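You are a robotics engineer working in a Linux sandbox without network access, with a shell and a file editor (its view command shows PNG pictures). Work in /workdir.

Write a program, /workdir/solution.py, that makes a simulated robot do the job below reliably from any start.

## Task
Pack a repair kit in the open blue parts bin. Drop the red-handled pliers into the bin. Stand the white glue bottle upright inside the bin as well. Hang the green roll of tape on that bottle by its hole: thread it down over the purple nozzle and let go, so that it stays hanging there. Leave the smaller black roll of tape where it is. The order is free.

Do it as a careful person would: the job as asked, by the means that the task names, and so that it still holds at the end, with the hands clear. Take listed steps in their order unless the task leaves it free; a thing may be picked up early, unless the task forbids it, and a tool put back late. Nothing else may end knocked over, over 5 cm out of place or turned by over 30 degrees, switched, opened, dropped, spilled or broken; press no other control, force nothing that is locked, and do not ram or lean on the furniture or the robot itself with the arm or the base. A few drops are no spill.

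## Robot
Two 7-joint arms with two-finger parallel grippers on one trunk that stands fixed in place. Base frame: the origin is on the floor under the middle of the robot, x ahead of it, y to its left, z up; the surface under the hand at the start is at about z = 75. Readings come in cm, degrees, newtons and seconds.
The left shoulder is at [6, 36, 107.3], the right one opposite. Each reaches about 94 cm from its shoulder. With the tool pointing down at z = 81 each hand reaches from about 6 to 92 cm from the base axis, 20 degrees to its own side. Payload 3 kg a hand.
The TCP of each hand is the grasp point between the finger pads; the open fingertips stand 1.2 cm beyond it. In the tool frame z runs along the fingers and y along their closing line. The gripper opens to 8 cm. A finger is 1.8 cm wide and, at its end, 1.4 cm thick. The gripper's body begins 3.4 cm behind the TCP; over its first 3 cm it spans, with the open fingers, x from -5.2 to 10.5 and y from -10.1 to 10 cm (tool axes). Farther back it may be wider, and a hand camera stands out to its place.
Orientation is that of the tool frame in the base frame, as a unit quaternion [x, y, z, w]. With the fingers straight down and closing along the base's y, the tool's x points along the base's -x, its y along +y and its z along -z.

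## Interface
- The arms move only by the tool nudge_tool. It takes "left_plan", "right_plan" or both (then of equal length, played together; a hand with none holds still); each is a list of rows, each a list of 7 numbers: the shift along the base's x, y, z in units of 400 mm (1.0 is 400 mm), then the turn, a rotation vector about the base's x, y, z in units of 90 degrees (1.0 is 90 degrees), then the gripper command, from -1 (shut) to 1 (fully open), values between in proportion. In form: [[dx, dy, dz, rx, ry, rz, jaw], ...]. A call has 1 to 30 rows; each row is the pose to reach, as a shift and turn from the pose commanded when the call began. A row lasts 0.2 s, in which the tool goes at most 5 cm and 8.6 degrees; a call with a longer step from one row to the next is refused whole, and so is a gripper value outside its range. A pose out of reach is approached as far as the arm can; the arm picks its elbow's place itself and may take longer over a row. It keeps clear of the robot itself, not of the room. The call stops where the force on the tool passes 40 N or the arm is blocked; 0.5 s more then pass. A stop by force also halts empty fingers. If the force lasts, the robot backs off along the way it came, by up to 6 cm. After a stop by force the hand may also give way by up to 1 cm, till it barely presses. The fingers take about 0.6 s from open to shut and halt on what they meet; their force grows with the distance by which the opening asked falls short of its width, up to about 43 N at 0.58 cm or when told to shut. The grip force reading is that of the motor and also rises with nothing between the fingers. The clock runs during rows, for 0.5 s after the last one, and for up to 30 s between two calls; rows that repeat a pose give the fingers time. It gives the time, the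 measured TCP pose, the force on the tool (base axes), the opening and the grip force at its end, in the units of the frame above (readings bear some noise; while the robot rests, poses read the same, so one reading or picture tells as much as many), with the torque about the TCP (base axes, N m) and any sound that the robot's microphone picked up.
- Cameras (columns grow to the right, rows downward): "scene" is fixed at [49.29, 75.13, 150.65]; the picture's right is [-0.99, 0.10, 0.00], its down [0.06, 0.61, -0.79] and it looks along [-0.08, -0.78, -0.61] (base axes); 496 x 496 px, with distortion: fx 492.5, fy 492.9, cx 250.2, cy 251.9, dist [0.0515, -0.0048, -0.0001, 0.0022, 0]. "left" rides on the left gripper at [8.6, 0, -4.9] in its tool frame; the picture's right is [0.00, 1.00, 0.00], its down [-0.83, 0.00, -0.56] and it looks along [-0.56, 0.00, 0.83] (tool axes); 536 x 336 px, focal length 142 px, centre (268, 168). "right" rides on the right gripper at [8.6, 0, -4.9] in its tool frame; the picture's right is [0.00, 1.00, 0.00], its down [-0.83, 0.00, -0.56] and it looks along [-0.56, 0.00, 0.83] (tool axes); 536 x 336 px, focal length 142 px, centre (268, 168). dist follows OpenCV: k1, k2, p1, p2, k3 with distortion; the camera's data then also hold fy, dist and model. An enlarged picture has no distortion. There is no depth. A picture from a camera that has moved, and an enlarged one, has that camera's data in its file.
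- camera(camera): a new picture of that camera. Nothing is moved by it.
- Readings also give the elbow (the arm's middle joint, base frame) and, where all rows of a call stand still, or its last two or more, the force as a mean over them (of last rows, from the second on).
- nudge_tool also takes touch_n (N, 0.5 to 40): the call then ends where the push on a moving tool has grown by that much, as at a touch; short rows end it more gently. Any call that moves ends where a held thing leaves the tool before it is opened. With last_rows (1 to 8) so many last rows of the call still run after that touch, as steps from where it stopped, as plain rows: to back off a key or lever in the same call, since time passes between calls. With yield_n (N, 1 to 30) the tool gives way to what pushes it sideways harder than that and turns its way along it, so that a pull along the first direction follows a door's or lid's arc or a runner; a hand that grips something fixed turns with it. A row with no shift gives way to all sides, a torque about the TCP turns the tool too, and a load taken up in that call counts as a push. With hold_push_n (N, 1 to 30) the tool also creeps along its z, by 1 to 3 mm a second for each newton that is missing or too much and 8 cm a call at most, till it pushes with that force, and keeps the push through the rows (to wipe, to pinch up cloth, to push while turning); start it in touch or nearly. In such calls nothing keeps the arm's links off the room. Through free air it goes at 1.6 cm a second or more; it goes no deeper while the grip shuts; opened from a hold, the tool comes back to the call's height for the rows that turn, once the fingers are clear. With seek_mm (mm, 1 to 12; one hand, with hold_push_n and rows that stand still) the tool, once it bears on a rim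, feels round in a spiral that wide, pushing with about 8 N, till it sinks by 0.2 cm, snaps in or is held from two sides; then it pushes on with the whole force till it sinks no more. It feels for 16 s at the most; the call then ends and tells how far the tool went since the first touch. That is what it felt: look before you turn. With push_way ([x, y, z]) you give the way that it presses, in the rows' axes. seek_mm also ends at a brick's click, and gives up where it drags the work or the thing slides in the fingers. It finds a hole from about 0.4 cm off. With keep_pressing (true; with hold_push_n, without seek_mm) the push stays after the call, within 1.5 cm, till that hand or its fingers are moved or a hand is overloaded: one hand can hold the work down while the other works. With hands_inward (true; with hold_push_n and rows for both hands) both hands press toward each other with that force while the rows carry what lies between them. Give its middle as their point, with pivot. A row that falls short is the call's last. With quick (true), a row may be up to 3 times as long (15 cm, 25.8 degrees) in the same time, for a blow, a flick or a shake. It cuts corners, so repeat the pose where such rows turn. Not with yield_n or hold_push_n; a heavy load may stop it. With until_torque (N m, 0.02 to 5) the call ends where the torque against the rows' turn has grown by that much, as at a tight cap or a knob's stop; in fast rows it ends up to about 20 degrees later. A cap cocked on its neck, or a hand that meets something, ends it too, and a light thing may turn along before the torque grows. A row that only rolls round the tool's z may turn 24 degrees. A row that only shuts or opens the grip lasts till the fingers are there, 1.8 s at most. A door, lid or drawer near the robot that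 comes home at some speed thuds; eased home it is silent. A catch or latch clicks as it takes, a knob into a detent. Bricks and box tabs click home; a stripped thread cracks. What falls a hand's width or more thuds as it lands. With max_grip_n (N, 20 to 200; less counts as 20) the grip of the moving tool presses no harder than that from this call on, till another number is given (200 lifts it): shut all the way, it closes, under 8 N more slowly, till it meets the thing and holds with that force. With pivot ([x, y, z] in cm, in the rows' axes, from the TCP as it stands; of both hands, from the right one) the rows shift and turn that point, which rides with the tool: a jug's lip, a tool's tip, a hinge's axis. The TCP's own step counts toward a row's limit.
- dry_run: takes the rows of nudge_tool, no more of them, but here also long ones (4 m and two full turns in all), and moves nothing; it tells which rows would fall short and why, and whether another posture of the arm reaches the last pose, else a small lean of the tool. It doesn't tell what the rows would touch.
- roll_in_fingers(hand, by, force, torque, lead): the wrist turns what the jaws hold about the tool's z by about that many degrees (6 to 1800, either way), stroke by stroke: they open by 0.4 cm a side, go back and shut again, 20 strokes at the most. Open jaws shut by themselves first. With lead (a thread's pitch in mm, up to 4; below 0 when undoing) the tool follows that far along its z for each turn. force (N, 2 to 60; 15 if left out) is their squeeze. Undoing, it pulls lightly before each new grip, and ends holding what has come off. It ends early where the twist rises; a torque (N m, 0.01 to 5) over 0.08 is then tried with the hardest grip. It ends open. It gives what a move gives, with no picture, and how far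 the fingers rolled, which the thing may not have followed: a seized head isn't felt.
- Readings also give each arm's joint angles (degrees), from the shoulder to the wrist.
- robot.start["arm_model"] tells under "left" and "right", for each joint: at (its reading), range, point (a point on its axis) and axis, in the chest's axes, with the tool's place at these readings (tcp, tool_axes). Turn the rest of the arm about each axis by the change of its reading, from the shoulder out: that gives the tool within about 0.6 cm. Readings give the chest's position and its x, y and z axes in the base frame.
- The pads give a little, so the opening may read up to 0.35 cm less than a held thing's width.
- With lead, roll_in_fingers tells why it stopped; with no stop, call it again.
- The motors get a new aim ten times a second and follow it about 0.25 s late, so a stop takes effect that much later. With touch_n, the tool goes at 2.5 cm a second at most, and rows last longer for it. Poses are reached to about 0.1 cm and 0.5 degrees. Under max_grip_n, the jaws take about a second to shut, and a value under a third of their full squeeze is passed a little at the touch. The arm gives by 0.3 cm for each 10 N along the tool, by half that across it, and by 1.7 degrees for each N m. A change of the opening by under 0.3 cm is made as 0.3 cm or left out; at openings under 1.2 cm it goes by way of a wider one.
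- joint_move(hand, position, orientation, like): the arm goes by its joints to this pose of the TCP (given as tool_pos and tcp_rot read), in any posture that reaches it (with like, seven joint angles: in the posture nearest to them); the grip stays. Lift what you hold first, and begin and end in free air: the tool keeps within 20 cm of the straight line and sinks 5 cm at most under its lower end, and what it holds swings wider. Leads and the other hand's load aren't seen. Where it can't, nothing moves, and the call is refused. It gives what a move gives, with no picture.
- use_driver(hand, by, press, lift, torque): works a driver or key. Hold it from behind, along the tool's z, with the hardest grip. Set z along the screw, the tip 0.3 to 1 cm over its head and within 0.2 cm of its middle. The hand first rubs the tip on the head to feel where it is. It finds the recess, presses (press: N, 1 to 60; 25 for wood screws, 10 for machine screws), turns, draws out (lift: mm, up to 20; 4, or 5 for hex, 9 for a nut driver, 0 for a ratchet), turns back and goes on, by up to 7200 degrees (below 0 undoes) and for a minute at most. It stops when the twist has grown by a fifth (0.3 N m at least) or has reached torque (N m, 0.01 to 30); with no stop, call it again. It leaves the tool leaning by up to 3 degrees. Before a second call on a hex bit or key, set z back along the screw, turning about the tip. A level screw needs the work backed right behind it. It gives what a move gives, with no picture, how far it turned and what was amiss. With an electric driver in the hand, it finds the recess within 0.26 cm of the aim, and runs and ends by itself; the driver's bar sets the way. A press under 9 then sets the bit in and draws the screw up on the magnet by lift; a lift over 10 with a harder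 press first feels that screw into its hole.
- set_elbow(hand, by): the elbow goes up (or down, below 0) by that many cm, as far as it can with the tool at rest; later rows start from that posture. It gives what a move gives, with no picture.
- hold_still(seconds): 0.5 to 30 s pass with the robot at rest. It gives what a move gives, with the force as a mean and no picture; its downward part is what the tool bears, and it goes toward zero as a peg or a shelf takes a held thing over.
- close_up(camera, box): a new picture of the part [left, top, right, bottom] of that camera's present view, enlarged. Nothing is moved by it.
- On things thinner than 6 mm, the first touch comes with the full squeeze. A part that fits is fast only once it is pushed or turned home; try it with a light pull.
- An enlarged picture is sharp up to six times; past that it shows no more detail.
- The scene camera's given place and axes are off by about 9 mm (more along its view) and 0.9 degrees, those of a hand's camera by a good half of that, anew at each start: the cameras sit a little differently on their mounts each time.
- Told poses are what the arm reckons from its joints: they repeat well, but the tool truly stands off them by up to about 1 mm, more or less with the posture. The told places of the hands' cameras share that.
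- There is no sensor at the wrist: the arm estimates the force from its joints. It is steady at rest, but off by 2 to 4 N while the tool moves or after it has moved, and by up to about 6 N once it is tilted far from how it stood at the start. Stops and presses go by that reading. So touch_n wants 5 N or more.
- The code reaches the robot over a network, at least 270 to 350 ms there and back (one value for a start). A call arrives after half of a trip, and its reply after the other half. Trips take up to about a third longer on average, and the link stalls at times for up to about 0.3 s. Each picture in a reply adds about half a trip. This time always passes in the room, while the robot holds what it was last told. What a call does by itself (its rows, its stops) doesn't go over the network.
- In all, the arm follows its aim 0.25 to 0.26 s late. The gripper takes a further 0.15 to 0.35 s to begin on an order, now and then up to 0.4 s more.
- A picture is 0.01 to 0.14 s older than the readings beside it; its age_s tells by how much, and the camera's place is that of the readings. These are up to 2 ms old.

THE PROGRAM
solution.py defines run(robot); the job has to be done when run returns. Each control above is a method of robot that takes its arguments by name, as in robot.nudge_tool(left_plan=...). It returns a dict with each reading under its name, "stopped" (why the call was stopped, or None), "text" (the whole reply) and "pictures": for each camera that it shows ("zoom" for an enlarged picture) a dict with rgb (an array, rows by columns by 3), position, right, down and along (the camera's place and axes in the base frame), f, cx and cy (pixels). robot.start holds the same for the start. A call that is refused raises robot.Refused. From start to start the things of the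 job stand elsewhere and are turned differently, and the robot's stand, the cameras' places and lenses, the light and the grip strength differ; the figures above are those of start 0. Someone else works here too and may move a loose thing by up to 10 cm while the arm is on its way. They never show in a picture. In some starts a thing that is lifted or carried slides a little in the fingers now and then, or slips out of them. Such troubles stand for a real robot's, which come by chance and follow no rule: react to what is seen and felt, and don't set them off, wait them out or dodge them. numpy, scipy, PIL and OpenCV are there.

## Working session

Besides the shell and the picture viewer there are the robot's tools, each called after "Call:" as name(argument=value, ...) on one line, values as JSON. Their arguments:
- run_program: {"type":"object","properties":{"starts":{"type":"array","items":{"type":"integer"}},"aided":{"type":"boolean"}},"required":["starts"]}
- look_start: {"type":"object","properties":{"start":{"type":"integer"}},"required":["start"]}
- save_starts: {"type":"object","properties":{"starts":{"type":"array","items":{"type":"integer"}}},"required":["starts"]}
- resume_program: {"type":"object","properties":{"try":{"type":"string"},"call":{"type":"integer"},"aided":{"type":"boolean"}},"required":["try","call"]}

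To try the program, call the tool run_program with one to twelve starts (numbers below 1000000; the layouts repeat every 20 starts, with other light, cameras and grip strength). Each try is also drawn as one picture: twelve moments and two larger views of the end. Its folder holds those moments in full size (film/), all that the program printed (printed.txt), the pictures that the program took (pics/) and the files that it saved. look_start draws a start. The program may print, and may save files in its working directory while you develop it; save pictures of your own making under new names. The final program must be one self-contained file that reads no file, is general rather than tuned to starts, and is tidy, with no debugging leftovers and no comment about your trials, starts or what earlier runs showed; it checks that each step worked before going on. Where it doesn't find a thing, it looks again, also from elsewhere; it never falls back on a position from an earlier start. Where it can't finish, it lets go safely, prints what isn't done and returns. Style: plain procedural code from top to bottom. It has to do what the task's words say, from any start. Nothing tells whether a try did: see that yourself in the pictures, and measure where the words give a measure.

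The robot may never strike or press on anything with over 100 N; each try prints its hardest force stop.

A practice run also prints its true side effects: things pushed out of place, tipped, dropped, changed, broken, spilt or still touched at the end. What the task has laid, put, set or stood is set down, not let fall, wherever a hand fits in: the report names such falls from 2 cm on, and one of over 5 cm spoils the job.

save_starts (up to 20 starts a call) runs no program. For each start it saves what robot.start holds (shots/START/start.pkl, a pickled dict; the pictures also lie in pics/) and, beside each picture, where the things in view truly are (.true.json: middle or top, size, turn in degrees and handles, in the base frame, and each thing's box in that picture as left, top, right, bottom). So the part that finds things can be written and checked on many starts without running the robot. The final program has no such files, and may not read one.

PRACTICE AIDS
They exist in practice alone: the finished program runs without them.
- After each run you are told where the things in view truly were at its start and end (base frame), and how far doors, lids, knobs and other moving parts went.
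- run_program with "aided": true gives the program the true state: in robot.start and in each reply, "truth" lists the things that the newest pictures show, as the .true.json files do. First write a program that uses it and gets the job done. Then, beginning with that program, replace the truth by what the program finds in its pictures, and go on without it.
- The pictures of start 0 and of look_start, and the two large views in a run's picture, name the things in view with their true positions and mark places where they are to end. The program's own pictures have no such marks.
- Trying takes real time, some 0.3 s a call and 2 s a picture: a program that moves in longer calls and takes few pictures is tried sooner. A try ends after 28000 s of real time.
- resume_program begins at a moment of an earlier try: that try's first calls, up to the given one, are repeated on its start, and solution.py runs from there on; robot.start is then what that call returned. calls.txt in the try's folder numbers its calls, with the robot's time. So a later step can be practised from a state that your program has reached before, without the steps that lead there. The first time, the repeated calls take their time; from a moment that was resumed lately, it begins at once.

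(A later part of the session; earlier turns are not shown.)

```bash
cd /workdir && wc -l src/*.py && cat src/a_head.py src/b_see.py
```

```text
   78 src/a_head.py
  279 src/b_see.py
  207 src/c_plan.py
  202 src/d_move.py
  340 src/e_job.py
 1106 total
"""Pack the repair kit: pliers into the bin, glue bottle upright in it, green tape over its nozzle.

The right arm does the work and its hand camera does the seeing. Units are cm and degrees in the
base frame. A hand pose is [x, y, z, yaw, pitch, roll]: with all angles 0 the fingers point down and
the camera faces ahead. The place of a thing is a 4 x 4 matrix.
"""
import itertools

import cv2
import numpy as np
from scipy import ndimage
from scipy.interpolate import interp1d
from scipy.optimize import least_squares
from scipy.spatial import cKDTree
from scipy.spatial.transform import Rotation

TABLE = 75.0
BIN_FLOOR = TABLE + 0.4
TRAVEL = TABLE + 30
LEFT_REST = [30, 62, 118]
FINGERS_DOWN = np.diag([-1.0, 1.0, -1.0])
SURVEY = [[42, 8, 108, 0, 0, 0], [45, -18, 106, -40, 0, 0], [48, -48, 105, 50, 0, 0],
          [68, -52, 105, 90, 0, 0], [72, -30, 106, 20, 0, 0], [70, -8, 105, -70, 0, 0]]
SURVEY_MORE = [[50, 26, 108, 40, 0, 0], [40, -30, 112, 0, 0, 0], [72, -44, 105, 160, 0, 0], [62, 12, 108, 90, 0, 0]]

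now = {}
known = {}


# ---------------------------------------------------------------- geometry

def grid(*values):
    return np.array(list(itertools.product(*values)), float)


def rotation(angles):
    return Rotation.from_euler('ZYX', angles, degrees=True).as_matrix()


def frame(position, turn=np.eye(3)):
    place = np.eye(4)
    place[:3, :3], place[:3, 3] = turn, position
    return place


def apply(place, points):
    return np.asarray(points) @ place[:3, :3].T + place[:3, 3]


def heading(vector):
    return np.degrees(np.arctan2(vector[..., 1], vector[..., 0]))


def wrap(angle, period=360):
    return (angle + period / 2) % period - period / 2


def tilt(place):
    return np.degrees(np.arccos(np.clip(place[2, 2], -1, 1)))


def unit(vectors):
    return vectors / (np.linalg.norm(vectors, axis=-1, keepdims=True) + 1e-9)


def circle(radius, z, count=24):
    angle = np.arange(count) * 2 * np.pi / count
    return np.c_[radius * np.cos(angle), radius * np.sin(angle), np.full(count, z)]


def beads(start, end, count):
    return np.linspace(start, end, count)


def along_yaw(yaw):
    return np.stack([np.cos(np.radians(yaw)), np.sin(np.radians(yaw))], -1)


# ---------------------------------------------------------------- what the things look like

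# Hue, its tolerance, least and most saturation, least value (OpenCV's HSV).
COLOURS = {'wood': (14, 7, 45, 175, 35), 'blue': (109, 10, 80, 255, 25), 'purple': (139, 18, 60, 255, 18),
           'green': (59, 26, 60, 255, 15), 'red': (178, 9, 100, 255, 45), 'pale': (0, 90, 0, 50, 160)}

# The bin's frame lies in the middle of its foot, x along its length toward the low wall.
BIN_HALF, BIN_INSIDE, BIN_HEIGHT = np.array([11.75, 7.5]), np.array([10.6, 6.6]), 12.5
BIN_FOOT = grid([-11.3, 11.3], [-7.1, 7.1], [0])
BIN_RIM = grid([-1, 1], [-1, 1], [1]) * [*BIN_HALF, BIN_HEIGHT]
BIN_PIECES = [np.r_[BIN_FOOT, BIN_RIM * [1, 0.98, 0.52]]] + [
    np.r_[BIN_FOOT[side], BIN_RIM[side], BIN_RIM[side] * lip]
    for side, lip in (([0, 1], [0.92, 1, 1]), ([0, 2], [1, 0.89, 1]), ([1, 3], [1, 0.89, 1]))]

# The bottle's frame lies in its cap, z toward the tip and x along the broad side; the tape's in its middle.
BOTTLE_HALF, CAP_HEIGHT, CAP_WIDTH, TIP = 2.1, 13.9, 2.87, 3.6
TAPE_WIDTH, TAPE_HALF, TAPE_CORE = 6.2, 0.95, 2.05
CAP_PIECES = [np.r_[circle(CAP_WIDTH / 2, -0.78), circle(CAP_WIDTH / 2, 0.75)],
              np.r_[circle(0.7, 0.75), circle(0.34, TIP - 0.05)]]
TAPE_PIECES = [np.r_[circle(TAPE_WIDTH / 2, -TAPE_HALF, 36), circle(TAPE_WIDTH / 2, TAPE_HALF, 36)]]

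# Colour, convex pieces of that colour, and the ways to rest as (height, yaw, roll).
SOLIDS = {
    'bin': ('blue', BIN_PIECES, grid([TABLE], range(0, 360, 20), [0])),
    'bottle': ('purple', CAP_PIECES, np.r_[grid([TABLE + CAP_HEIGHT], [0], [0]),
                                           grid([TABLE + 0.85 * CAP_HEIGHT], range(0, 360, 45), [40]),
                                           grid([TABLE + BOTTLE_HALF], range(0, 360, 30), [90])]),
    'tape': ('green', TAPE_PIECES, np.r_[grid([TABLE + TAPE_HALF, TABLE + CAP_HEIGHT - 0.9], [0], [0]),
                                         grid([TABLE + TAPE_WIDTH / 2], range(0, 180, 30), [90])]),
}

# The pliers' frame lies in their pivot: middle lines of the two handles and of their red strips.
HANDLES = np.array([[[1.8, -0.1], [3.0, -0.2], [4.3, -0.25], [5.65, -0.35], [7.0, -0.6], [8.35, -1.1], [10.2, -1.85]],
                    [[0.6, -1.5], [1.1, -2.4], [1.6, -3.4], [2.2, -4.4], [3.05, -5.5], [4.2, -6.45], [5.3, -7.15]]])
STRIPS = np.array([[4.9, 0.06], [5.85, -0.04], [7.0, -0.27], [8.35, -0.73], [9.7, -1.35],
                   [1.45, -3.75], [1.9, -4.6], [2.85, -5.7], [4.05, -6.7], [5.1, -7.25]])
PLIERS_OUTLINE = np.array([[-3.0, 1.0, 0], [-2.5, 2.1, 0], [0, 0, 0], [4.3, 0, 0], [7.5, -0.5, 0], [10.9, -2.1, 0],
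                           [1.2, -3.5, 0], [3.0, -5.8, 0], [5.8, -7.5, 0]])
PLIERS_MIDDLE, PLIERS_HALF = np.array([3.5, -2.0, 0]), 0.6


# ---------------------------------------------------------------- pictures

def prepare(shot):
    """A picture with its colour masks and its camera's place, corrected for how the camera sits."""
    told = frame(shot['position'], np.column_stack([shot['right'], shot['down'], shot['along']]))
    rgb = np.ascontiguousarray(shot['rgb'])
    hue, saturation, value = cv2.split(cv2.cvtColor(cv2.GaussianBlur(rgb, (0, 0), 0.7), cv2.COLOR_RGB2HSV))
    picture = {'rgb': rgb, 'told': told, 'camera': told @ known['mount'], 'f': shot['f'],
               'centre': np.array([shot['cx'], shot['cy']]), 'size': np.array(rgb.shape[1::-1])}
    for name, (middle, tolerance, palest, deepest, darkest) in COLOURS.items():
        picture[name] = ((abs(wrap(hue - float(middle), 180)) <= tolerance) & (saturation >= palest)
                         & (saturation <= deepest) & (value >= darkest)).astype(np.uint8)
    return picture


def project(picture, points):
    local = (np.asarray(points) - picture['camera'][:3, 3]) @ picture['camera'][:3, :3]
    return picture['centre'] + picture['f'] * local[..., :2] / np.maximum(local[..., 2:], 0.3)


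def on_plane(picture, pixels, z):
    flat = (np.asarray(pixels) - picture['centre']) / picture['f']
    rays = np.insert(flat, 2, 1, axis=-1) @ picture['camera'][:3, :3].T
    origin = picture['camera'][:3, 3]
    return origin + rays * (z - origin[2]) / np.minimum(rays[..., 2:], -1e-3)


def sample(picture, layer, points):
    """The layer's values where these points show; 0 outside the picture."""
    pixels = np.clip(project(picture, points) + 1, 0, np.array(layer.shape[::-1]) + 1).astype(int)
    return np.pad(layer, 1)[pixels[..., 1], pixels[..., 0]]


def pixels_per_cm(picture, point):
    return picture['f'] / max((point - picture['camera'][:3, 3]) @ picture['camera'][:3, 2], 1)


def table_features(picture):
    """SIFT features of the picture laid flat on the table: their places, rays and descriptors."""
    scale, half = 5, 32
    middle = picture['camera'][:2, 3] + 12 * picture['camera'][:2, 2]
    steps = (np.arange(2 * half * scale) + 0.5) / scale - half
    x, y = np.meshgrid(middle[0] + steps, middle[1] + steps)
    pixels = project(picture, np.stack([x, y, np.full_like(x, TABLE)], -1)).astype(np.float32) - 0.5
    flat = cv2.remap(cv2.cvtColor(picture['rgb'], cv2.COLOR_RGB2GRAY), pixels, None, cv2.INTER_CUBIC)
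    keys, descriptors = cv2.SIFT_create(1500, contrastThreshold=0.015).detectAndCompute(flat, None)
    places = middle + (np.array([key.pt for key in keys]) + 0.5) / scale - half
    rays = apply(np.linalg.inv(picture['camera']), np.insert(places, 2, TABLE, axis=1))
    return places, rays, descriptors


def calibrate(pictures):
    """Find how the camera sits on its mount: marks on the table must lie alike in all pictures."""
    features = [table_features(picture) for picture in pictures]
    views, rays = [], []
    for (i, a), (j, b) in itertools.combinations(enumerate(features), 2):
        for best, second in cv2.BFMatcher().knnMatch(a[2], b[2], k=2):
            if (best.distance < 0.75 * second.distance
                    and np.linalg.norm(a[0][best.queryIdx] - b[0][best.trainIdx]) < 3):
                views.append((i, j))
                rays.append((a[1][best.queryIdx], b[1][best.trainIdx]))
    told, rays = np.array([picture['told'] for picture in pictures])[np.array(views)], np.array(rays)

    def mismatch(x):
        cameras = told @ frame(x[:3], rotation(x[3:]))
        origins, ways = cameras[..., :3, 3], np.einsum('nkij,nkj->nki', cameras[..., :3, :3], rays)
        hits = origins + ways * (TABLE - origins[..., 2:]) / ways[..., 2:]
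        return np.r_[(hits[:, 0, :2] - hits[:, 1, :2]).ravel(), 0.05 * x]

    x = np.zeros(6)
    for scale in (0.3, 0.07):
        x = least_squares(mismatch, x, loss='cauchy', f_scale=scale).x
    known['mount'] = frame(x[:3], rotation(x[3:]))
    for picture in pictures:
        picture['camera'] = picture['told'] @ known['mount']


# ---------------------------------------------------------------- finding the bin, the bottle and the tape

def in_bin(point):
    return 'bin' in known and (abs(apply(np.linalg.inv(known['bin']), point)[:2]) < BIN_INSIDE).all()


def distance(name, place, other):
    points = BIN_FOOT if name == 'bin' else PLIERS_OUTLINE if name == 'pliers' else np.zeros((1, 3))
    return np.linalg.norm(apply(place, points) - apply(other, points), axis=1).max()


def blobs(picture, name):
    """Labels, sizes and middles of the patches in the thing's colour, with glints filled in."""
    if name not in picture:
        mask = picture[SOLIDS[name][0]].copy()
        for contour in cv2.findContours(mask, cv2.RETR_EXTERNAL, cv2.CHAIN_APPROX_NONE)[0]:
            if name != 'tape':
                cv2.drawContours(mask, [contour], 0, 1, -1)
        _, labels, stats, middles = cv2.connectedComponentsWithStats(mask)
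        picture[name] = labels, stats[:, cv2.CC_STAT_AREA], middles + 0.5
    return picture[name]


def outlines(picture, name, place):
    """The convex pieces of a thing as polygons in the picture, and those of its holes."""
    def polygon(points):
        pixels = project(picture, apply(place, points))
        return pixels[cv2.convexHull(pixels.astype(np.float32), returnPoints=False)[:, 0]]

    near_face = np.sign((picture['camera'][:3, 3] - place[:3, 3]) @ place[:3, 2]) * TAPE_HALF
    holes = [circle(TAPE_CORE, near_face, 36)] if name == 'tape' else []
    return [polygon(piece) for piece in SOLIDS[name][1]], [polygon(hole) for hole in holes]


def match(picture, name, place):
    """The patches that the thing's silhouette touches, and how well they agree with it (0 to 1)."""
    labels, areas, _ = blobs(picture, name)
    drawn = np.zeros(labels.shape, np.uint8)
    for polygons, paint in zip(outlines(picture, name, place), (1, 0)):
        for polygon in polygons:
            cv2.fillConvexPoly(drawn, np.round(8 * (polygon - 0.5)).astype(np.int32), paint, shift=3)
    shared = np.bincount(labels[drawn > 0], minlength=len(areas))
    touched = shared > 0.15 * areas
    touched[0] = False
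    if name == 'bin':
        shared[0] = 0.2 * shared[0] + 0.8 * np.count_nonzero(drawn & picture['wood'] & (labels == 0))
    return touched, shared[touched].sum() / (shared.sum() + (areas - shared)[touched].sum() + 8)


def likeness(pictures, name, place):
    return np.mean(sorted(match(picture, name, place)[1] for picture in pictures)[-2:])


def edge_distance(polygon, pixels):
    """How far the pixels lie outside a convex polygon; below 0 inside."""
    normals = unit((np.roll(polygon, -1, 0) - polygon)[:, ::-1] * [1, -1])
    return (pixels @ normals.T - (polygon * normals).sum(1)).max(1)


def fit(pictures, name, guess, free):
    """Move a guess till its silhouettes lie on the edges seen. Unless free, it keeps height and tilt."""
    edges = []
    for picture in pictures:
        touched, score = match(picture, name, guess)
        if score > 0.15:
            mask = touched[blobs(picture, name)[0]].astype(np.uint8)
            pixels = np.concatenate(cv2.findContours(mask, cv2.RETR_LIST, cv2.CHAIN_APPROX_NONE)[0])[:, 0] + 0.5
            pixels = pixels[((pixels > 2) & (pixels < picture['size'] - 2)).all(1)]
            edges.append((picture, pixels[::len(pixels) // 200 + 1], pixels_per_cm(picture, guess[:3, 3])))
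    if not edges:
        return guess
    steps = np.diag([1, 1, 1, 10, 10, 10])[[0, 1, 2, 3, 4, 5] if free else [0, 1, 3]]

    def moved(x):
        change = x @ steps
        return frame(guess[:3, 3] + change[:3], rotation(change[3:]) @ guess[:3, :3])

    def misfit(x):
        gaps, place = [0.02 * x], moved(x)
        for picture, pixels, scale in edges:
            pieces, holes = outlines(picture, name, place)
            gap = np.min([edge_distance(piece, pixels) for piece in pieces], 0)
            for hole in holes:
                gap = np.maximum(gap, -edge_distance(hole, pixels))
            gaps.append((gap + 0.5) / scale)
        return np.concatenate(gaps)

    x = np.zeros(len(steps))
    for scale in (1.5, 0.2) if name == 'bin' else (0.3, 0.05):
        x = least_squares(misfit, x, loss='cauchy', f_scale=scale, max_nfev=25, xtol=1e-3, ftol=1e-4).x
    return moved(x)


def find_solid(pictures, name):
    """Try each way to rest on each patch of the thing's colour; gives the best place and its likeness."""
    guesses = []
    for picture in pictures:
        _, areas, middles = blobs(picture, name)
        for index in np.argsort(-areas[1:])[:1 if name == 'bin' else 6] + 1:
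            for z, yaw, roll in SOLIDS[name][2] if areas[index] > 15 else []:
                spot = on_plane(picture, middles[index], z + (0.7 * BIN_HEIGHT if name == 'bin' else 0))
                if name != 'bin' and in_bin(spot):
                    z += BIN_FLOOR - TABLE
                for slide in (-3, 0, 3) if name == 'bin' else (0,):
                    guess = frame([spot[0], spot[1], z], rotation([yaw, 0, roll])) @ frame([slide, 0, 0])
                    guesses.append((match(picture, name, guess)[1] - roll / 1000, guess))
    guesses = [guess for _, guess in sorted(guesses, key=lambda item: -item[0])[:40]]
    guesses = sorted(guesses, key=lambda guess: tilt(guess) / 1000 - likeness(pictures, name, guess))
    places = [(fit(pictures, name, guess, False), 0.04 * (1 < tilt(guess) < 80))
              for guess in guesses[:8 if name == 'bin' else 4]]
    if name != 'bin' and len(pictures) == 2:
        places += [(fit(pictures, name, place, True), 0.04) for place, _ in places[:2]]
    if name in known and name != 'tape':
        place = fit(pictures, name, known[name], False)
        places.append((place, -0.1 * (name == 'bottle' and tilt(place) < 1 and distance(name, place, known[name]) < 0.5)))
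    return max(((place, likeness(pictures, name, place) - doubt) for place, doubt in places),
               key=lambda item: item[1], default=(None, 0))


# ---------------------------------------------------------------- finding the pliers

def pliers_points(poses, flat, z):
    """Points of the pliers' outline for poses (x, y, yaw, side up)."""
    own = flat[:, 0] + 1j * flat[:, 1] * poses[:, 3:4]
    spots = poses[:, 0:1] + 1j * poses[:, 1:2] + own * np.exp(1j * np.radians(poses[:, 2:3]))
    return np.stack([spots.real, spots.imag, np.full(spots.shape, z)], -1)


def find_pliers(picture):
    """Search for two dark handles with red strips lying on the table; gives their place and likeness."""
    z = TABLE + PLIERS_HALF
    red = on_plane(picture, np.argwhere(picture['red'])[:, ::-1] + 0.5, z)
    red = np.unique(np.round(red[np.linalg.norm(red - picture['camera'][:3, 3], axis=1) < 60, :2]), axis=0)
    if len(red) < 4:
        return None, 0
    blur = 0.15 * pixels_per_cm(picture, np.r_[np.median(red, axis=0), z])
    redness = cv2.GaussianBlur(picture['red'].astype(np.float32), (0, 0), blur)
    light = cv2.GaussianBlur(np.log(picture['rgb'][..., 1] + np.float32(8)), (0, 0), blur)
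    across = unit(np.gradient(HANDLES, axis=1)[..., ::-1] * [1, -1])
    inner, outer = (np.r_[HANDLES + off * across, HANDLES - off * across].reshape(-1, 2) for off in (0.25, 0.9))

    def score(poses):
        strips, handles, beside = (sample(picture, layer, pliers_points(poses, flat, z))
                                   for layer, flat in ((redness, STRIPS), (light, inner), (light, outer)))
        return 0.5 * strips.mean(1) + 0.5 * np.tanh(2.5 * (beside - handles)).mean(1)

    turns = grid([0], [0], range(0, 360, 8), [1, -1])
    turns = np.concatenate([turns - np.insert(pliers_points(turns, STRIPS[[k]], 0)[:, 0], 3, 0, axis=1) for k in (2, 7)])
    poses = (np.c_[red, 0 * red][::len(red) // 200 + 1, None] + turns).reshape(-1, 4)
    for step, keep in ((0.4, 150), (0.25, 30), (0.15, 8), (0.08, 4), (0.05, 2)):
        poses = poses[np.argsort(-score(poses))[:keep]]
        poses = (poses[:, None] + step * grid([-1, 0, 1], [-1, 0, 1], [-10, -5, 0, 5, 10], [0])).reshape(-1, 4)
    scores = score(poses)
    x, y, yaw, side = poses[scores.argmax()]
    return frame([x, y, z], rotation([yaw, 0, 90 - 90 * side])), scores.max()


def find(pictures, name):
    if name == 'pliers':
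        return max((find_pliers(picture) for picture in pictures), key=lambda item: item[1])
    return find_solid(pictures, name)
```

```bash
cd /workdir && cat src/c_plan.py src/d_move.py
```

```text
# ---------------------------------------------------------------- what stands in the way

FINGER_ROW, HAND_ROW = 200, 285
CELLS = np.stack(np.meshgrid(np.arange(15, 111), np.arange(-80, 61), TABLE + np.arange(2.5, 27), indexing='ij'), -1)
TABLE_CELLS = CELLS[:, :, 0] * [1, 1, 0] + [0, 0, TABLE]
BIN_WALLS = np.concatenate([beads(BIN_RIM[a], BIN_RIM[b], 30) * [lip, lip, height]
                            for a, b in ((0, 1), (0, 2), (1, 3), (2, 3))
                            for lip in (1, 0.92) for height in np.linspace(0.2, 0.52 if a == 2 else 1, 12)])
BOTTLE_BODY = np.concatenate([circle(radius, z) for radius, z in
                              [(3, z) for z in range(-13, -2)] + [(1.4, -1), (1.4, 1), (0.3, 2.5), (0.3, TIP)]])


def map_bench(pictures):
    """Find how far the bench top reaches, and begin the map of what stands on it."""
    wood = sum(ndimage.binary_opening(sample(picture, picture['wood'], TABLE_CELLS), iterations=2)
               for picture in pictures)
    wood = ndimage.binary_closing(wood >= 2, np.ones((1, 11)))
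    past_front, before_back = np.maximum.accumulate(wood), np.maximum.accumulate(wood[::-1])[::-1]
    known['bench'], known['back'] = past_front & before_back, past_front & ~before_back
    known['hides'], known['shows'] = np.zeros((2, *CELLS.shape[:3]), int)
    for picture in pictures:
        add_to_map(picture)


def add_to_map(picture):
    """Count for each cell whether it hides the bench or shows it. The bin, bottle and tape don't count."""
    bare = cv2.erode(picture['wood'], np.ones((3, 3)))
    bare[:FINGER_ROW] |= cv2.erode(picture['pale'], np.ones((5, 5)))[:FINGER_ROW]
    ground = on_plane(picture, np.indices(picture['size']).T + 0.5, TABLE) - CELLS[0, 0, 0]
    hidden = ndimage.map_coordinates(known['bench'], [ground[..., 0], ground[..., 1]], order=0)
    verdict = np.where(bare, 2, hidden & (picture['blue'] + picture['green'] == 0)).astype(np.uint8)
    bottle = project(picture, apply(known['bottle'], BOTTLE_BODY * [1.2, 1.2, 1.05]))
    cv2.fillConvexPoly(verdict, cv2.convexHull(bottle.astype(np.int32)), 0)
    verdict = sample(picture, verdict[:HAND_ROW], CELLS)
    known['hides'] += verdict == 1
    known['shows'] += verdict == 2


def obstacles(without=None):
    """The distance from each cell to the nearest thing, apart from the one that is being handled."""
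    solid = (known['hides'] >= 2) & (known['shows'] == 0)
    solid &= (abs(apply(np.linalg.inv(known['bin']), CELLS)[..., :2]) > BIN_HALF + 3).any(-1)
    if without in BULK:
        for point in apply(known[without], BULK[without][:, :3]):
            solid &= np.linalg.norm((CELLS - point) * [1, 1, 0.5], axis=-1) > 2
    patches = ndimage.label(solid)[0]
    solid &= np.isin(patches, patches[:, :, 0])
    solid[known['back']] = True
    for name, points in (('bin', BIN_WALLS), ('bottle', BOTTLE_BODY), ('tape', TAPE_PIECES[0])):
        if name != without and name in known:
            index = np.round(apply(known[name], points) - CELLS[0, 0, 0]).astype(int)
            solid[tuple(index[((index >= 0) & (index < solid.shape)).all(1)].T)] = True
    return ndimage.distance_transform_edt(~solid)


# ---------------------------------------------------------------- the arm and its routes

# Balls (x, y, z, radius) that fill the hand, in the tool's frame, and each thing, in its own.
HAND = np.concatenate([beads([0, -8.1, z, 2.3], [0, 8.1, z, 2.3], 7) for z in (-5.6, -9.3)] + [
    beads([-3.6, 0, -5.8, 2.2], [-3.6, 0, -7.8, 2.2], 2), beads([7, 0, -6.5, 1], [2, 0, -9, 1], 3),
    [[8.7, 0, -5.2, 2.2]], beads([0, 0, -14, 4.7], [0, 0, -24, 4.7], 4),
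    beads([0, -4, -12.8, 2.6], [0, -7, -12.8, 2.6], 2)])
BULK = {'pliers': np.insert(PLIERS_OUTLINE, 3, 0.5, axis=1), 'tape': np.insert(circle(2.2, 0, 8), 3, 1, axis=1),
        'bottle': beads([0, 0, -11.5, 2.4], [0, 0, -4, 2.4], 4)}
NO_LOAD = np.zeros((0, 4))

# The opening with which each thing is taken and let go, and the least and most width of a sound grip.
GRIPS = {'pliers': (2.6, 0.5, 1.8), 'bottle': (8, 2.5, 3.2), 'tape': (8, 5.6, 6.5)}
SHOULDER, UPPER_ARM, FOREARM = np.array([6, -36, 107.3]), 32.7, 39.3


def hand_turn(poses):
    return rotation(np.asarray(poses)[..., 3:]) @ FINGERS_DOWN


def hand_frame(pose):
    return frame(pose[:3], hand_turn(pose))


def arm_balls(poses):
    """Balls that fill the wrist and forearm with the elbow up, and how far the joints are from their limits."""
    turn = hand_turn(poses)
    fingers = turn[:, :, 2]
    above = poses[:, :3] - 20.7 * fingers
    inward = unit(SHOULDER - above)
    for _ in range(4):
        wrist = above + 8.8 * inward
        span = np.linalg.norm(wrist - SHOULDER, axis=1)
        line = unit(wrist - SHOULDER)
        up = unit([0, 0, 1] - line * line[:, 2:])
        bend = np.arccos(np.clip((span ** 2 + FOREARM ** 2 - UPPER_ARM ** 2) / (2 * span * FOREARM), -1, 1))
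        bend = bend[:, None] + np.radians(12)
        forearm = line * np.cos(bend) - up * np.sin(bend)
        hinge = np.cross(forearm, fingers)
        side = np.sign((hinge * np.cross(up, line)).sum(1))
        hinge = unit(hinge) * side[:, None]
        inward = np.cross(hinge, fingers)
    wrist_bend = side * np.degrees(np.arccos(np.clip((forearm * fingers).sum(1), -1, 1)))
    twist = np.degrees(np.arctan2((hinge * turn[:, :, 0]).sum(1), (inward * turn[:, :, 0]).sum(1)))
    about = heading(poses[:, :3] - SHOULDER) - poses[:, 3]
    twist = about + wrap(twist - about)
    ease = np.min([2 * (71.6 - span), span - 24, (wrist_bend - 10) / 4, (112 - twist) / 6, (twist + 202) / 6], 0)
    shape = np.r_[beads([0, 0, 6], [8, 0, 6], 3), beads([9, -5, 5], [7, -16, 5], 3), beads([0, -20, 7], [0, -36, 7], 3)]
    centres = wrist[:, None] + shape[:, :1] * hinge[:, None] + shape[:, 1:2] * forearm[:, None]
    return centres, shape[:, 2], ease


def clearance(poses, gap, field, load=NO_LOAD):
    """For each pose, the least room in cm to things and to the table, and that to the arm's own limits."""
    finger = np.array([[0, gap / 2 + 0.7, 0.3, 0.8], [0, gap / 2 + 1.3, -1.3, 1], [0, gap / 2 + 2.3, -2.9, 1.1]])
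    balls = np.r_[load, finger, finger * [1, -1, 1, 1], HAND]
    centres, radii, ease = arm_balls(poses)
    centres = np.concatenate([poses[:, None, :3] + balls[:, :3] @ hand_turn(poses).transpose(0, 2, 1), centres], 1)
    radii = np.r_[balls[:, 3], radii]
    index = np.moveaxis(centres - CELLS[0, 0, 0], 2, 0)
    clear = ndimage.map_coordinates(field, index, order=1, mode='nearest') + np.maximum(index[2] - field.shape[2], 0)
    over_table = (centres[..., 2] - radii - TABLE)[:, len(load) + 6:]
    return np.minimum((clear - radii).min(1), 2 * over_table.min(1)), ease


def room(poses, gap, field, load=NO_LOAD):
    return np.minimum(*clearance(poses, gap, field, load))


def load_balls(name, held):
    return np.c_[apply(held, BULK[name][:, :3]), BULK[name][:, 3]]


def carrying_heights(poses, name, held):
    """For each pose, the least height from which on the hand and its load are well clear of all things."""
    heights = np.arange(TABLE + 4, TRAVEL + 12)
    trials = np.repeat(poses, len(heights), axis=0)
    trials[:, 2] = np.tile(heights, len(poses))
    load = load_balls(name, held)
    clear, ease = clearance(trials, GRIPS[name][0], obstacles(name), load)
    lowest = trials[:, 2] + (hand_turn(trials)[:, 2] @ load[:, :3].T - load[:, 3]).min(1)
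    blocked = (clear < 3) | (lowest < TABLE + 5) | ((ease < 0.5) & (trials[:, 2] < TRAVEL))
    return np.where(blocked, trials[:, 2] + 1, heights[0]).reshape(len(poses), -1).max(1)


def tightness(space):
    return 12 * np.exp(-np.maximum(space, -5) / 0.9)


def routes(goals, costs, field, rise, name, held=None):
    """Ways down to the best goals, best first, each as three poses: high above it, near it, at it.

    With held, the named thing rides in the hand; else it is taken at the goal and carried back up.
    """
    gap = GRIPS[name][0]
    space = room(goals, gap, field)
    goals, costs = goals[space > 0], (costs + tightness(space))[space > 0]
    for failed in known['failed']:
        costs = costs + 6 * np.exp(-np.linalg.norm((goals - failed)[:, :4] / [1.5, 1.5, 5, 30], axis=1))
    choices = grid([0, -4, 4, -9, 9], [0, -4, 4, -9, 9], [1, 0.5, 0])
    found = []
    for index in np.argsort(costs)[:25]:
        goal = goals[index]
        in_hand = np.linalg.inv(hand_frame(goal)) @ known[name] if held is None else held
        near = goal + np.r_[-rise * hand_turn(goal)[:, 2] if held is None else [0, 0, rise], 0, 0, 0]
        high = np.c_[goal[:2] + choices[:, :2], np.full(len(choices), max(TRAVEL, near[2])),
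                     np.full(len(choices), goal[3]), choices[:, 2:] * goal[4:]]
        upper = room(beads(near, high, 12).reshape(-1, 6), gap, field, load_balls(name, in_hand)).reshape(12, -1)
        lower = room(beads(goal, near, 5), gap, field)
        cost = (tightness(upper).max(0) + tightness(upper).mean(0) + tightness(lower).max()
                + 0.04 * np.linalg.norm(choices[:, :2], axis=1) + 0.01 * np.linalg.norm(high[:, 4:] - goal[4:], axis=1))
        best = cost.argmin()
        if min(upper[:, best].min(), lower.min()) > 0:
            found.append((costs[index] + cost[best], [high[best], near, goal]))
    return [route for _, route in sorted(found, key=lambda item: item[0])]


# ---------------------------------------------------------------- ways to take each thing

def pliers_grips():
    """Poses that pinch one handle, with their costs: best upright, square and near the middle."""
    spots = apply(known['pliers'], np.insert(HANDLES, 2, 0, axis=2))
    along = heading(np.gradient(spots, axis=1))[:, 2:6].ravel()
    spots = spots[:, 2:6].reshape(-1, 3)
    index, flip, skew, pitch, roll = grid(range(8), [-360, -180, 0, 180, 360], [0, -14, 14], range(-42, 43, 7), [0, -8, 8]).T
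    index = index.astype(int)
    z = (known['pliers'][2, 3] - 0.5 + 1.2 * np.cos(np.radians(pitch)) + 0.9 * abs(np.sin(np.radians(pitch)))
         + 2.2 * abs(np.sin(np.radians(roll))))
    goals = np.c_[spots[index, :2], z, along[index] + flip + skew, pitch, roll]
    goals[:, :2] -= 0.8 * hand_turn(goals)[:, :2, 2]
    lever = np.linalg.norm(spots - apply(known['pliers'], PLIERS_MIDDLE), axis=1)[index]
    picture = known['picture']
    tips = grid([-0.8, 0, 0.8], [-2.5, -1.5, 1.5, 2.5], [1.2]) @ hand_turn(goals).transpose(0, 2, 1) + goals[:, None, :3]
    clutter = 1 - sample(picture, picture['wood'] | picture['pale'], tips).mean(1)
    return goals, (lever / 3.5) ** 2 + (skew / 14) ** 2 + (pitch / 25) ** 2 + 2.5 * (roll / 8) ** 2 + 8 * clutter


def round_grips(name):
    """Poses that close square on the cap or the tape, with their costs: best along its axis and pointing down.

    A lying bottle may also be taken across its body.
    """
    spin, lean, along = grid(range(0, 360, 10), range(-90, 91, 6), [0.6, -6, -8, -10, -12]).T
    turns = known[name][:3, :3] @ rotation(np.c_[spin, lean, 0 * spin])
    slant = np.degrees(np.arccos(np.clip(turns[:, 2, 2], -1, 1)))
    by_body = (along < 0) & (abs(lean) > 80) & (slant < 10) & (name == 'bottle')
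    sound = ((along > 0) | by_body) & (slant < 55) & (abs(turns[:, 2, 1]) < 0.12)
    goals = np.c_[apply(known[name], np.outer(along[sound], [0, 0, 1])),
                  Rotation.from_matrix(turns[sound]).as_euler('ZYX', degrees=True)]
    costs = ((lean / 20) ** 2 + (slant / 20) ** 2 + by_body * abs(along + 8))[sound] + (goals[:, 5] / 4) ** 2
    goals = np.concatenate([goals + [0, 0, 0, wind, 0, 0] for wind in (-360, 0, 360)])
    return goals, np.tile(costs, 3) + ((goals[:, 3] - heading(goals[:, :3] - SHOULDER) - 20) / 120) ** 2


# ---------------------------------------------------------------- moving

class Setback(Exception):
    """A step did not go as planned."""


def hand_pose():
    """The right hand's pose, with its yaw counted as the wrist is wound."""
    position = np.array(now['right_tool_pos'])
    turn = Rotation.from_quat(now['right_tcp_rot']).as_matrix() @ FINGERS_DOWN
    yaw, pitch, roll = Rotation.from_matrix(turn).as_euler('ZYX', degrees=True)
    about = heading(position - SHOULDER) - now['right_joint angles'][6]
    return np.r_[position, about + wrap(yaw - about), pitch, roll]


def holding():
    return known['gap'] == 0 and now['right_gripper_width'] > 0.35


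def rows_to(poses):
    """Rows for these poses; their turns count on past half a turn."""
    start = hand_pose()
    turns = Rotation.from_matrix(hand_turn(poses) @ hand_turn(start).T).as_rotvec(degrees=True)
    wound = poses[:, 3] - start[3]
    past_half = (abs(wound) > 120) & (wound * turns[:, 2] < 0)
    turns[past_half] -= 360 * unit(turns[past_half])
    return np.c_[(poses[:, :3] - start[:3]) / 40, turns / 90, np.full(len(poses), known['gap'] / 4 - 1)].tolist()


def go(robot, way, step=3.5, touch=None):
    """Go straight to a pose, or through several, easing in and out. With touch, tell whether that force was met."""
    way = np.vstack([hand_pose(), way])
    legs = np.diff(way, axis=0)
    along = np.r_[0, np.cumsum(np.maximum(np.linalg.norm(legs[:, :3], axis=1), abs(legs[:, 3:]).sum(1) / 2) + 1e-6)]
    count = int(np.ceil(along[-1] / step)) + 2
    pace = np.cumsum(np.minimum(np.minimum(np.arange(count, 0, -1), np.arange(count) + 1), 3))
    poses = interp1d(along / along[-1], way, axis=0)(pace / pace[-1])
    guard = {'touch_n': touch} if touch else {}
    for part in np.array_split(poses, int(np.ceil(count / 24))):
        now.update(robot.nudge_tool(right_plan=rows_to(part), **guard))
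        if 'left the tool' in (now['stopped'] or ''):
            set_jaws(robot, known['gap'])
            raise Setback('the %s slipped in the fingers' % known['carried'])
        if now['stopped'] and touch:
            return True
        if now['stopped']:
            raise Setback(now['stopped'])
        if np.linalg.norm((hand_pose() - part[-1])[:3]) > 1:
            raise Setback('the arm fell short of its aim')
    return False


def set_jaws(robot, gap):
    known['gap'] = gap
    now.update(robot.nudge_tool(right_plan=[[0] * 6 + [gap / 4 - 1]] * 3))


def safe_heights(poses):
    """How high the hand must be at these poses: over all things when empty, just well clear with a load."""
    return carrying_heights(poses, known['carried'], known['held']) if holding() else np.full(len(poses), TRAVEL)


def travel(robot, goal):
    """Cross to a pose, or to the least safe height above it."""
    start = hand_pose()
    if abs(goal - start).max() < 0.7:
        return
    way = beads(start, goal, 40)
    needed = safe_heights(way)
    needed[[0, -1]] = np.maximum(needed[[0, -1]], way[[0, -1], 2])
    along = np.linspace(0, max(np.linalg.norm((goal - start)[:2]), abs(goal - start)[3:].sum() / 4), len(way))
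    way[:, 2] = (needed - abs(along[:, None] - along)).max(1)
    go(robot, way, 3 if holding() else 4)


def back_off(robot):
    """Go back up the way that the hand came down, till it is at a safe height."""
    if known['way back']:
        way = beads(*known['way back'], 16)
        way = way[way[:, 2] > min(hand_pose()[2], way[-1, 2]) - 0.3]
        safe = np.flatnonzero(way[:, 2] >= safe_heights(way))
        go(robot, way[:min(safe, default=len(way)) + 1], 2.5)
        known['way back'] = None


def first_reachable(robot, candidates):
    """The first route that the robot says it can follow."""
    start = hand_pose()
    start[2] = max(start[2], TRAVEL)
    for route in candidates[:10]:
        poses = np.concatenate([beads(a, b, count)[1:] for a, b, count in zip([start, *route], route, (17, 7, 7))])
        if 'right hand would fall short' not in robot.dry_run(right_plan=rows_to(poses)):
            return route
    raise Setback('there is no free way to it')


# ---------------------------------------------------------------- looking

# The radius that an enlarged picture takes in, and the likeness from which on a thing counts as seen.
SIZE = {'bin': 17, 'bottle': 4.5, 'tape': 5, 'pliers': 11}
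SEEN = {'bin': 0.7, 'bottle': 0.7, 'tape': 0.7, 'pliers': 0.48}


def middle(name, place):
    return apply(place, PLIERS_MIDDLE) if name == 'pliers' else apply(place, [0, 0, 8 * (name == 'bin')])


def wide_picture(robot):
    picture = prepare(robot.camera(camera='right')['pictures']['right'])
    known['views'].append(picture)
    return picture


def close_picture(robot, point, radius):
    """An enlarged picture of what lies within that radius of a point."""
    view = dict(known['lens'], camera=hand_frame(hand_pose()) @ known['camera in hand'] @ known['mount'])
    half = np.clip(radius * pixels_per_cm(view, point), 24, 160) * np.array([1.2, 1])
    centre = np.clip(project(view, point), half, view['size'] - half)
    box = [int(edge) for edge in np.r_[centre - half, centre + half]]
    known['picture'] = prepare(robot.close_up(camera='right', box=box)['pictures']['zoom'])
    return known['picture']


def view_over(point, aside=0):
    """The hand pose nearest to the present one that has the camera high over a point, or aside from it."""
    start = hand_pose()
    pitches = [np.clip(start[4], -20, 35)] if holding() else [15, 0, 30]
    yaw, pitch, off = grid(start[3] + np.arange(-300, 301, 10), pitches, [0, -3, 3]).T
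    poses = np.c_[0 * yaw, 0 * yaw, np.full(len(yaw), TRAVEL), yaw, pitch, 0 * yaw]
    camera = hand_turn(poses) @ known['camera in hand'][:3, 3]
    poses[:, :2] = point[:2] - camera[:, :2] - (aside + off[:, None]) * along_yaw(yaw)
    load = load_balls(known['carried'], known['held']) if holding() else NO_LOAD
    cost = (tightness(room(poses, 8, obstacles(known['carried']), load) / 2)
            + abs(yaw - start[3]) / 90 + abs(off) / 2 + abs(pitch - 15) / 10)
    return poses[cost.argmin()]


def look_closely(robot, name, place):
    """Look at a thing from the side and from above; tells whether it is there."""
    pictures = []
    for aside in (9, 0):
        travel(robot, view_over(middle(name, place), aside))
        wide = wide_picture(robot)
        guess, score = find([wide], name)
        if score > 0.25:
            place = guess
        pictures.append(wide if name == 'bin' else close_picture(robot, middle(name, place), SIZE[name]))
    place, score = find(pictures, name)
    if score > SEEN[name]:
        known[name] = place
        if not holding():
            add_to_map(wide)
    return score > SEEN[name]


def locate(robot, name):
    """Look for a thing at its last known place, then all over the bench; tells whether it was found."""
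    if name in known and look_closely(robot, name, known[name]):
        return True
    for view in SURVEY + SURVEY_MORE:
        travel(robot, np.array(view, float))
        place, score = find([wide_picture(robot)], name)
        if score > SEEN[name] - 0.15 and look_closely(robot, name, place):
            return True
    return False


def confirm(robot, name):
    """From where the hand is, see that a thing is still at its known place, and refine that place."""
    before = known[name]
    if name == 'bin':
        picture = wide_picture(robot)
        return match(picture, name, before)[1] > max(0.5, find([picture], name)[1] - 0.04)
    picture = close_picture(robot, middle(name, before), SIZE[name])
    if name == 'pliers':
        place, score = find_pliers(picture)
    else:
        place = fit([picture], name, before, False)
        score = match(picture, name, place)[1]
    if score > SEEN[name] and distance(name, place, before) < 1.2:
        known[name] = place
        return True
    return False


def survey(robot):
    """Look over the whole bench: calibrate the camera, find the things and map what stands about."""
    for views in (SURVEY, SURVEY_MORE):
        for view in views:
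            travel(robot, np.array(view, float))
            wide_picture(robot)
        calibrate(known['views'])
        for name in SIZE:
            place, score = find(known['views'], name)
            if score > min(SEEN[name], 0.5):
                known[name] = place
        if 'bin' in known and 'bottle' in known:
            map_bench(known['views'])
            return
    raise Setback('the bin and the bottle cannot both be seen')
```

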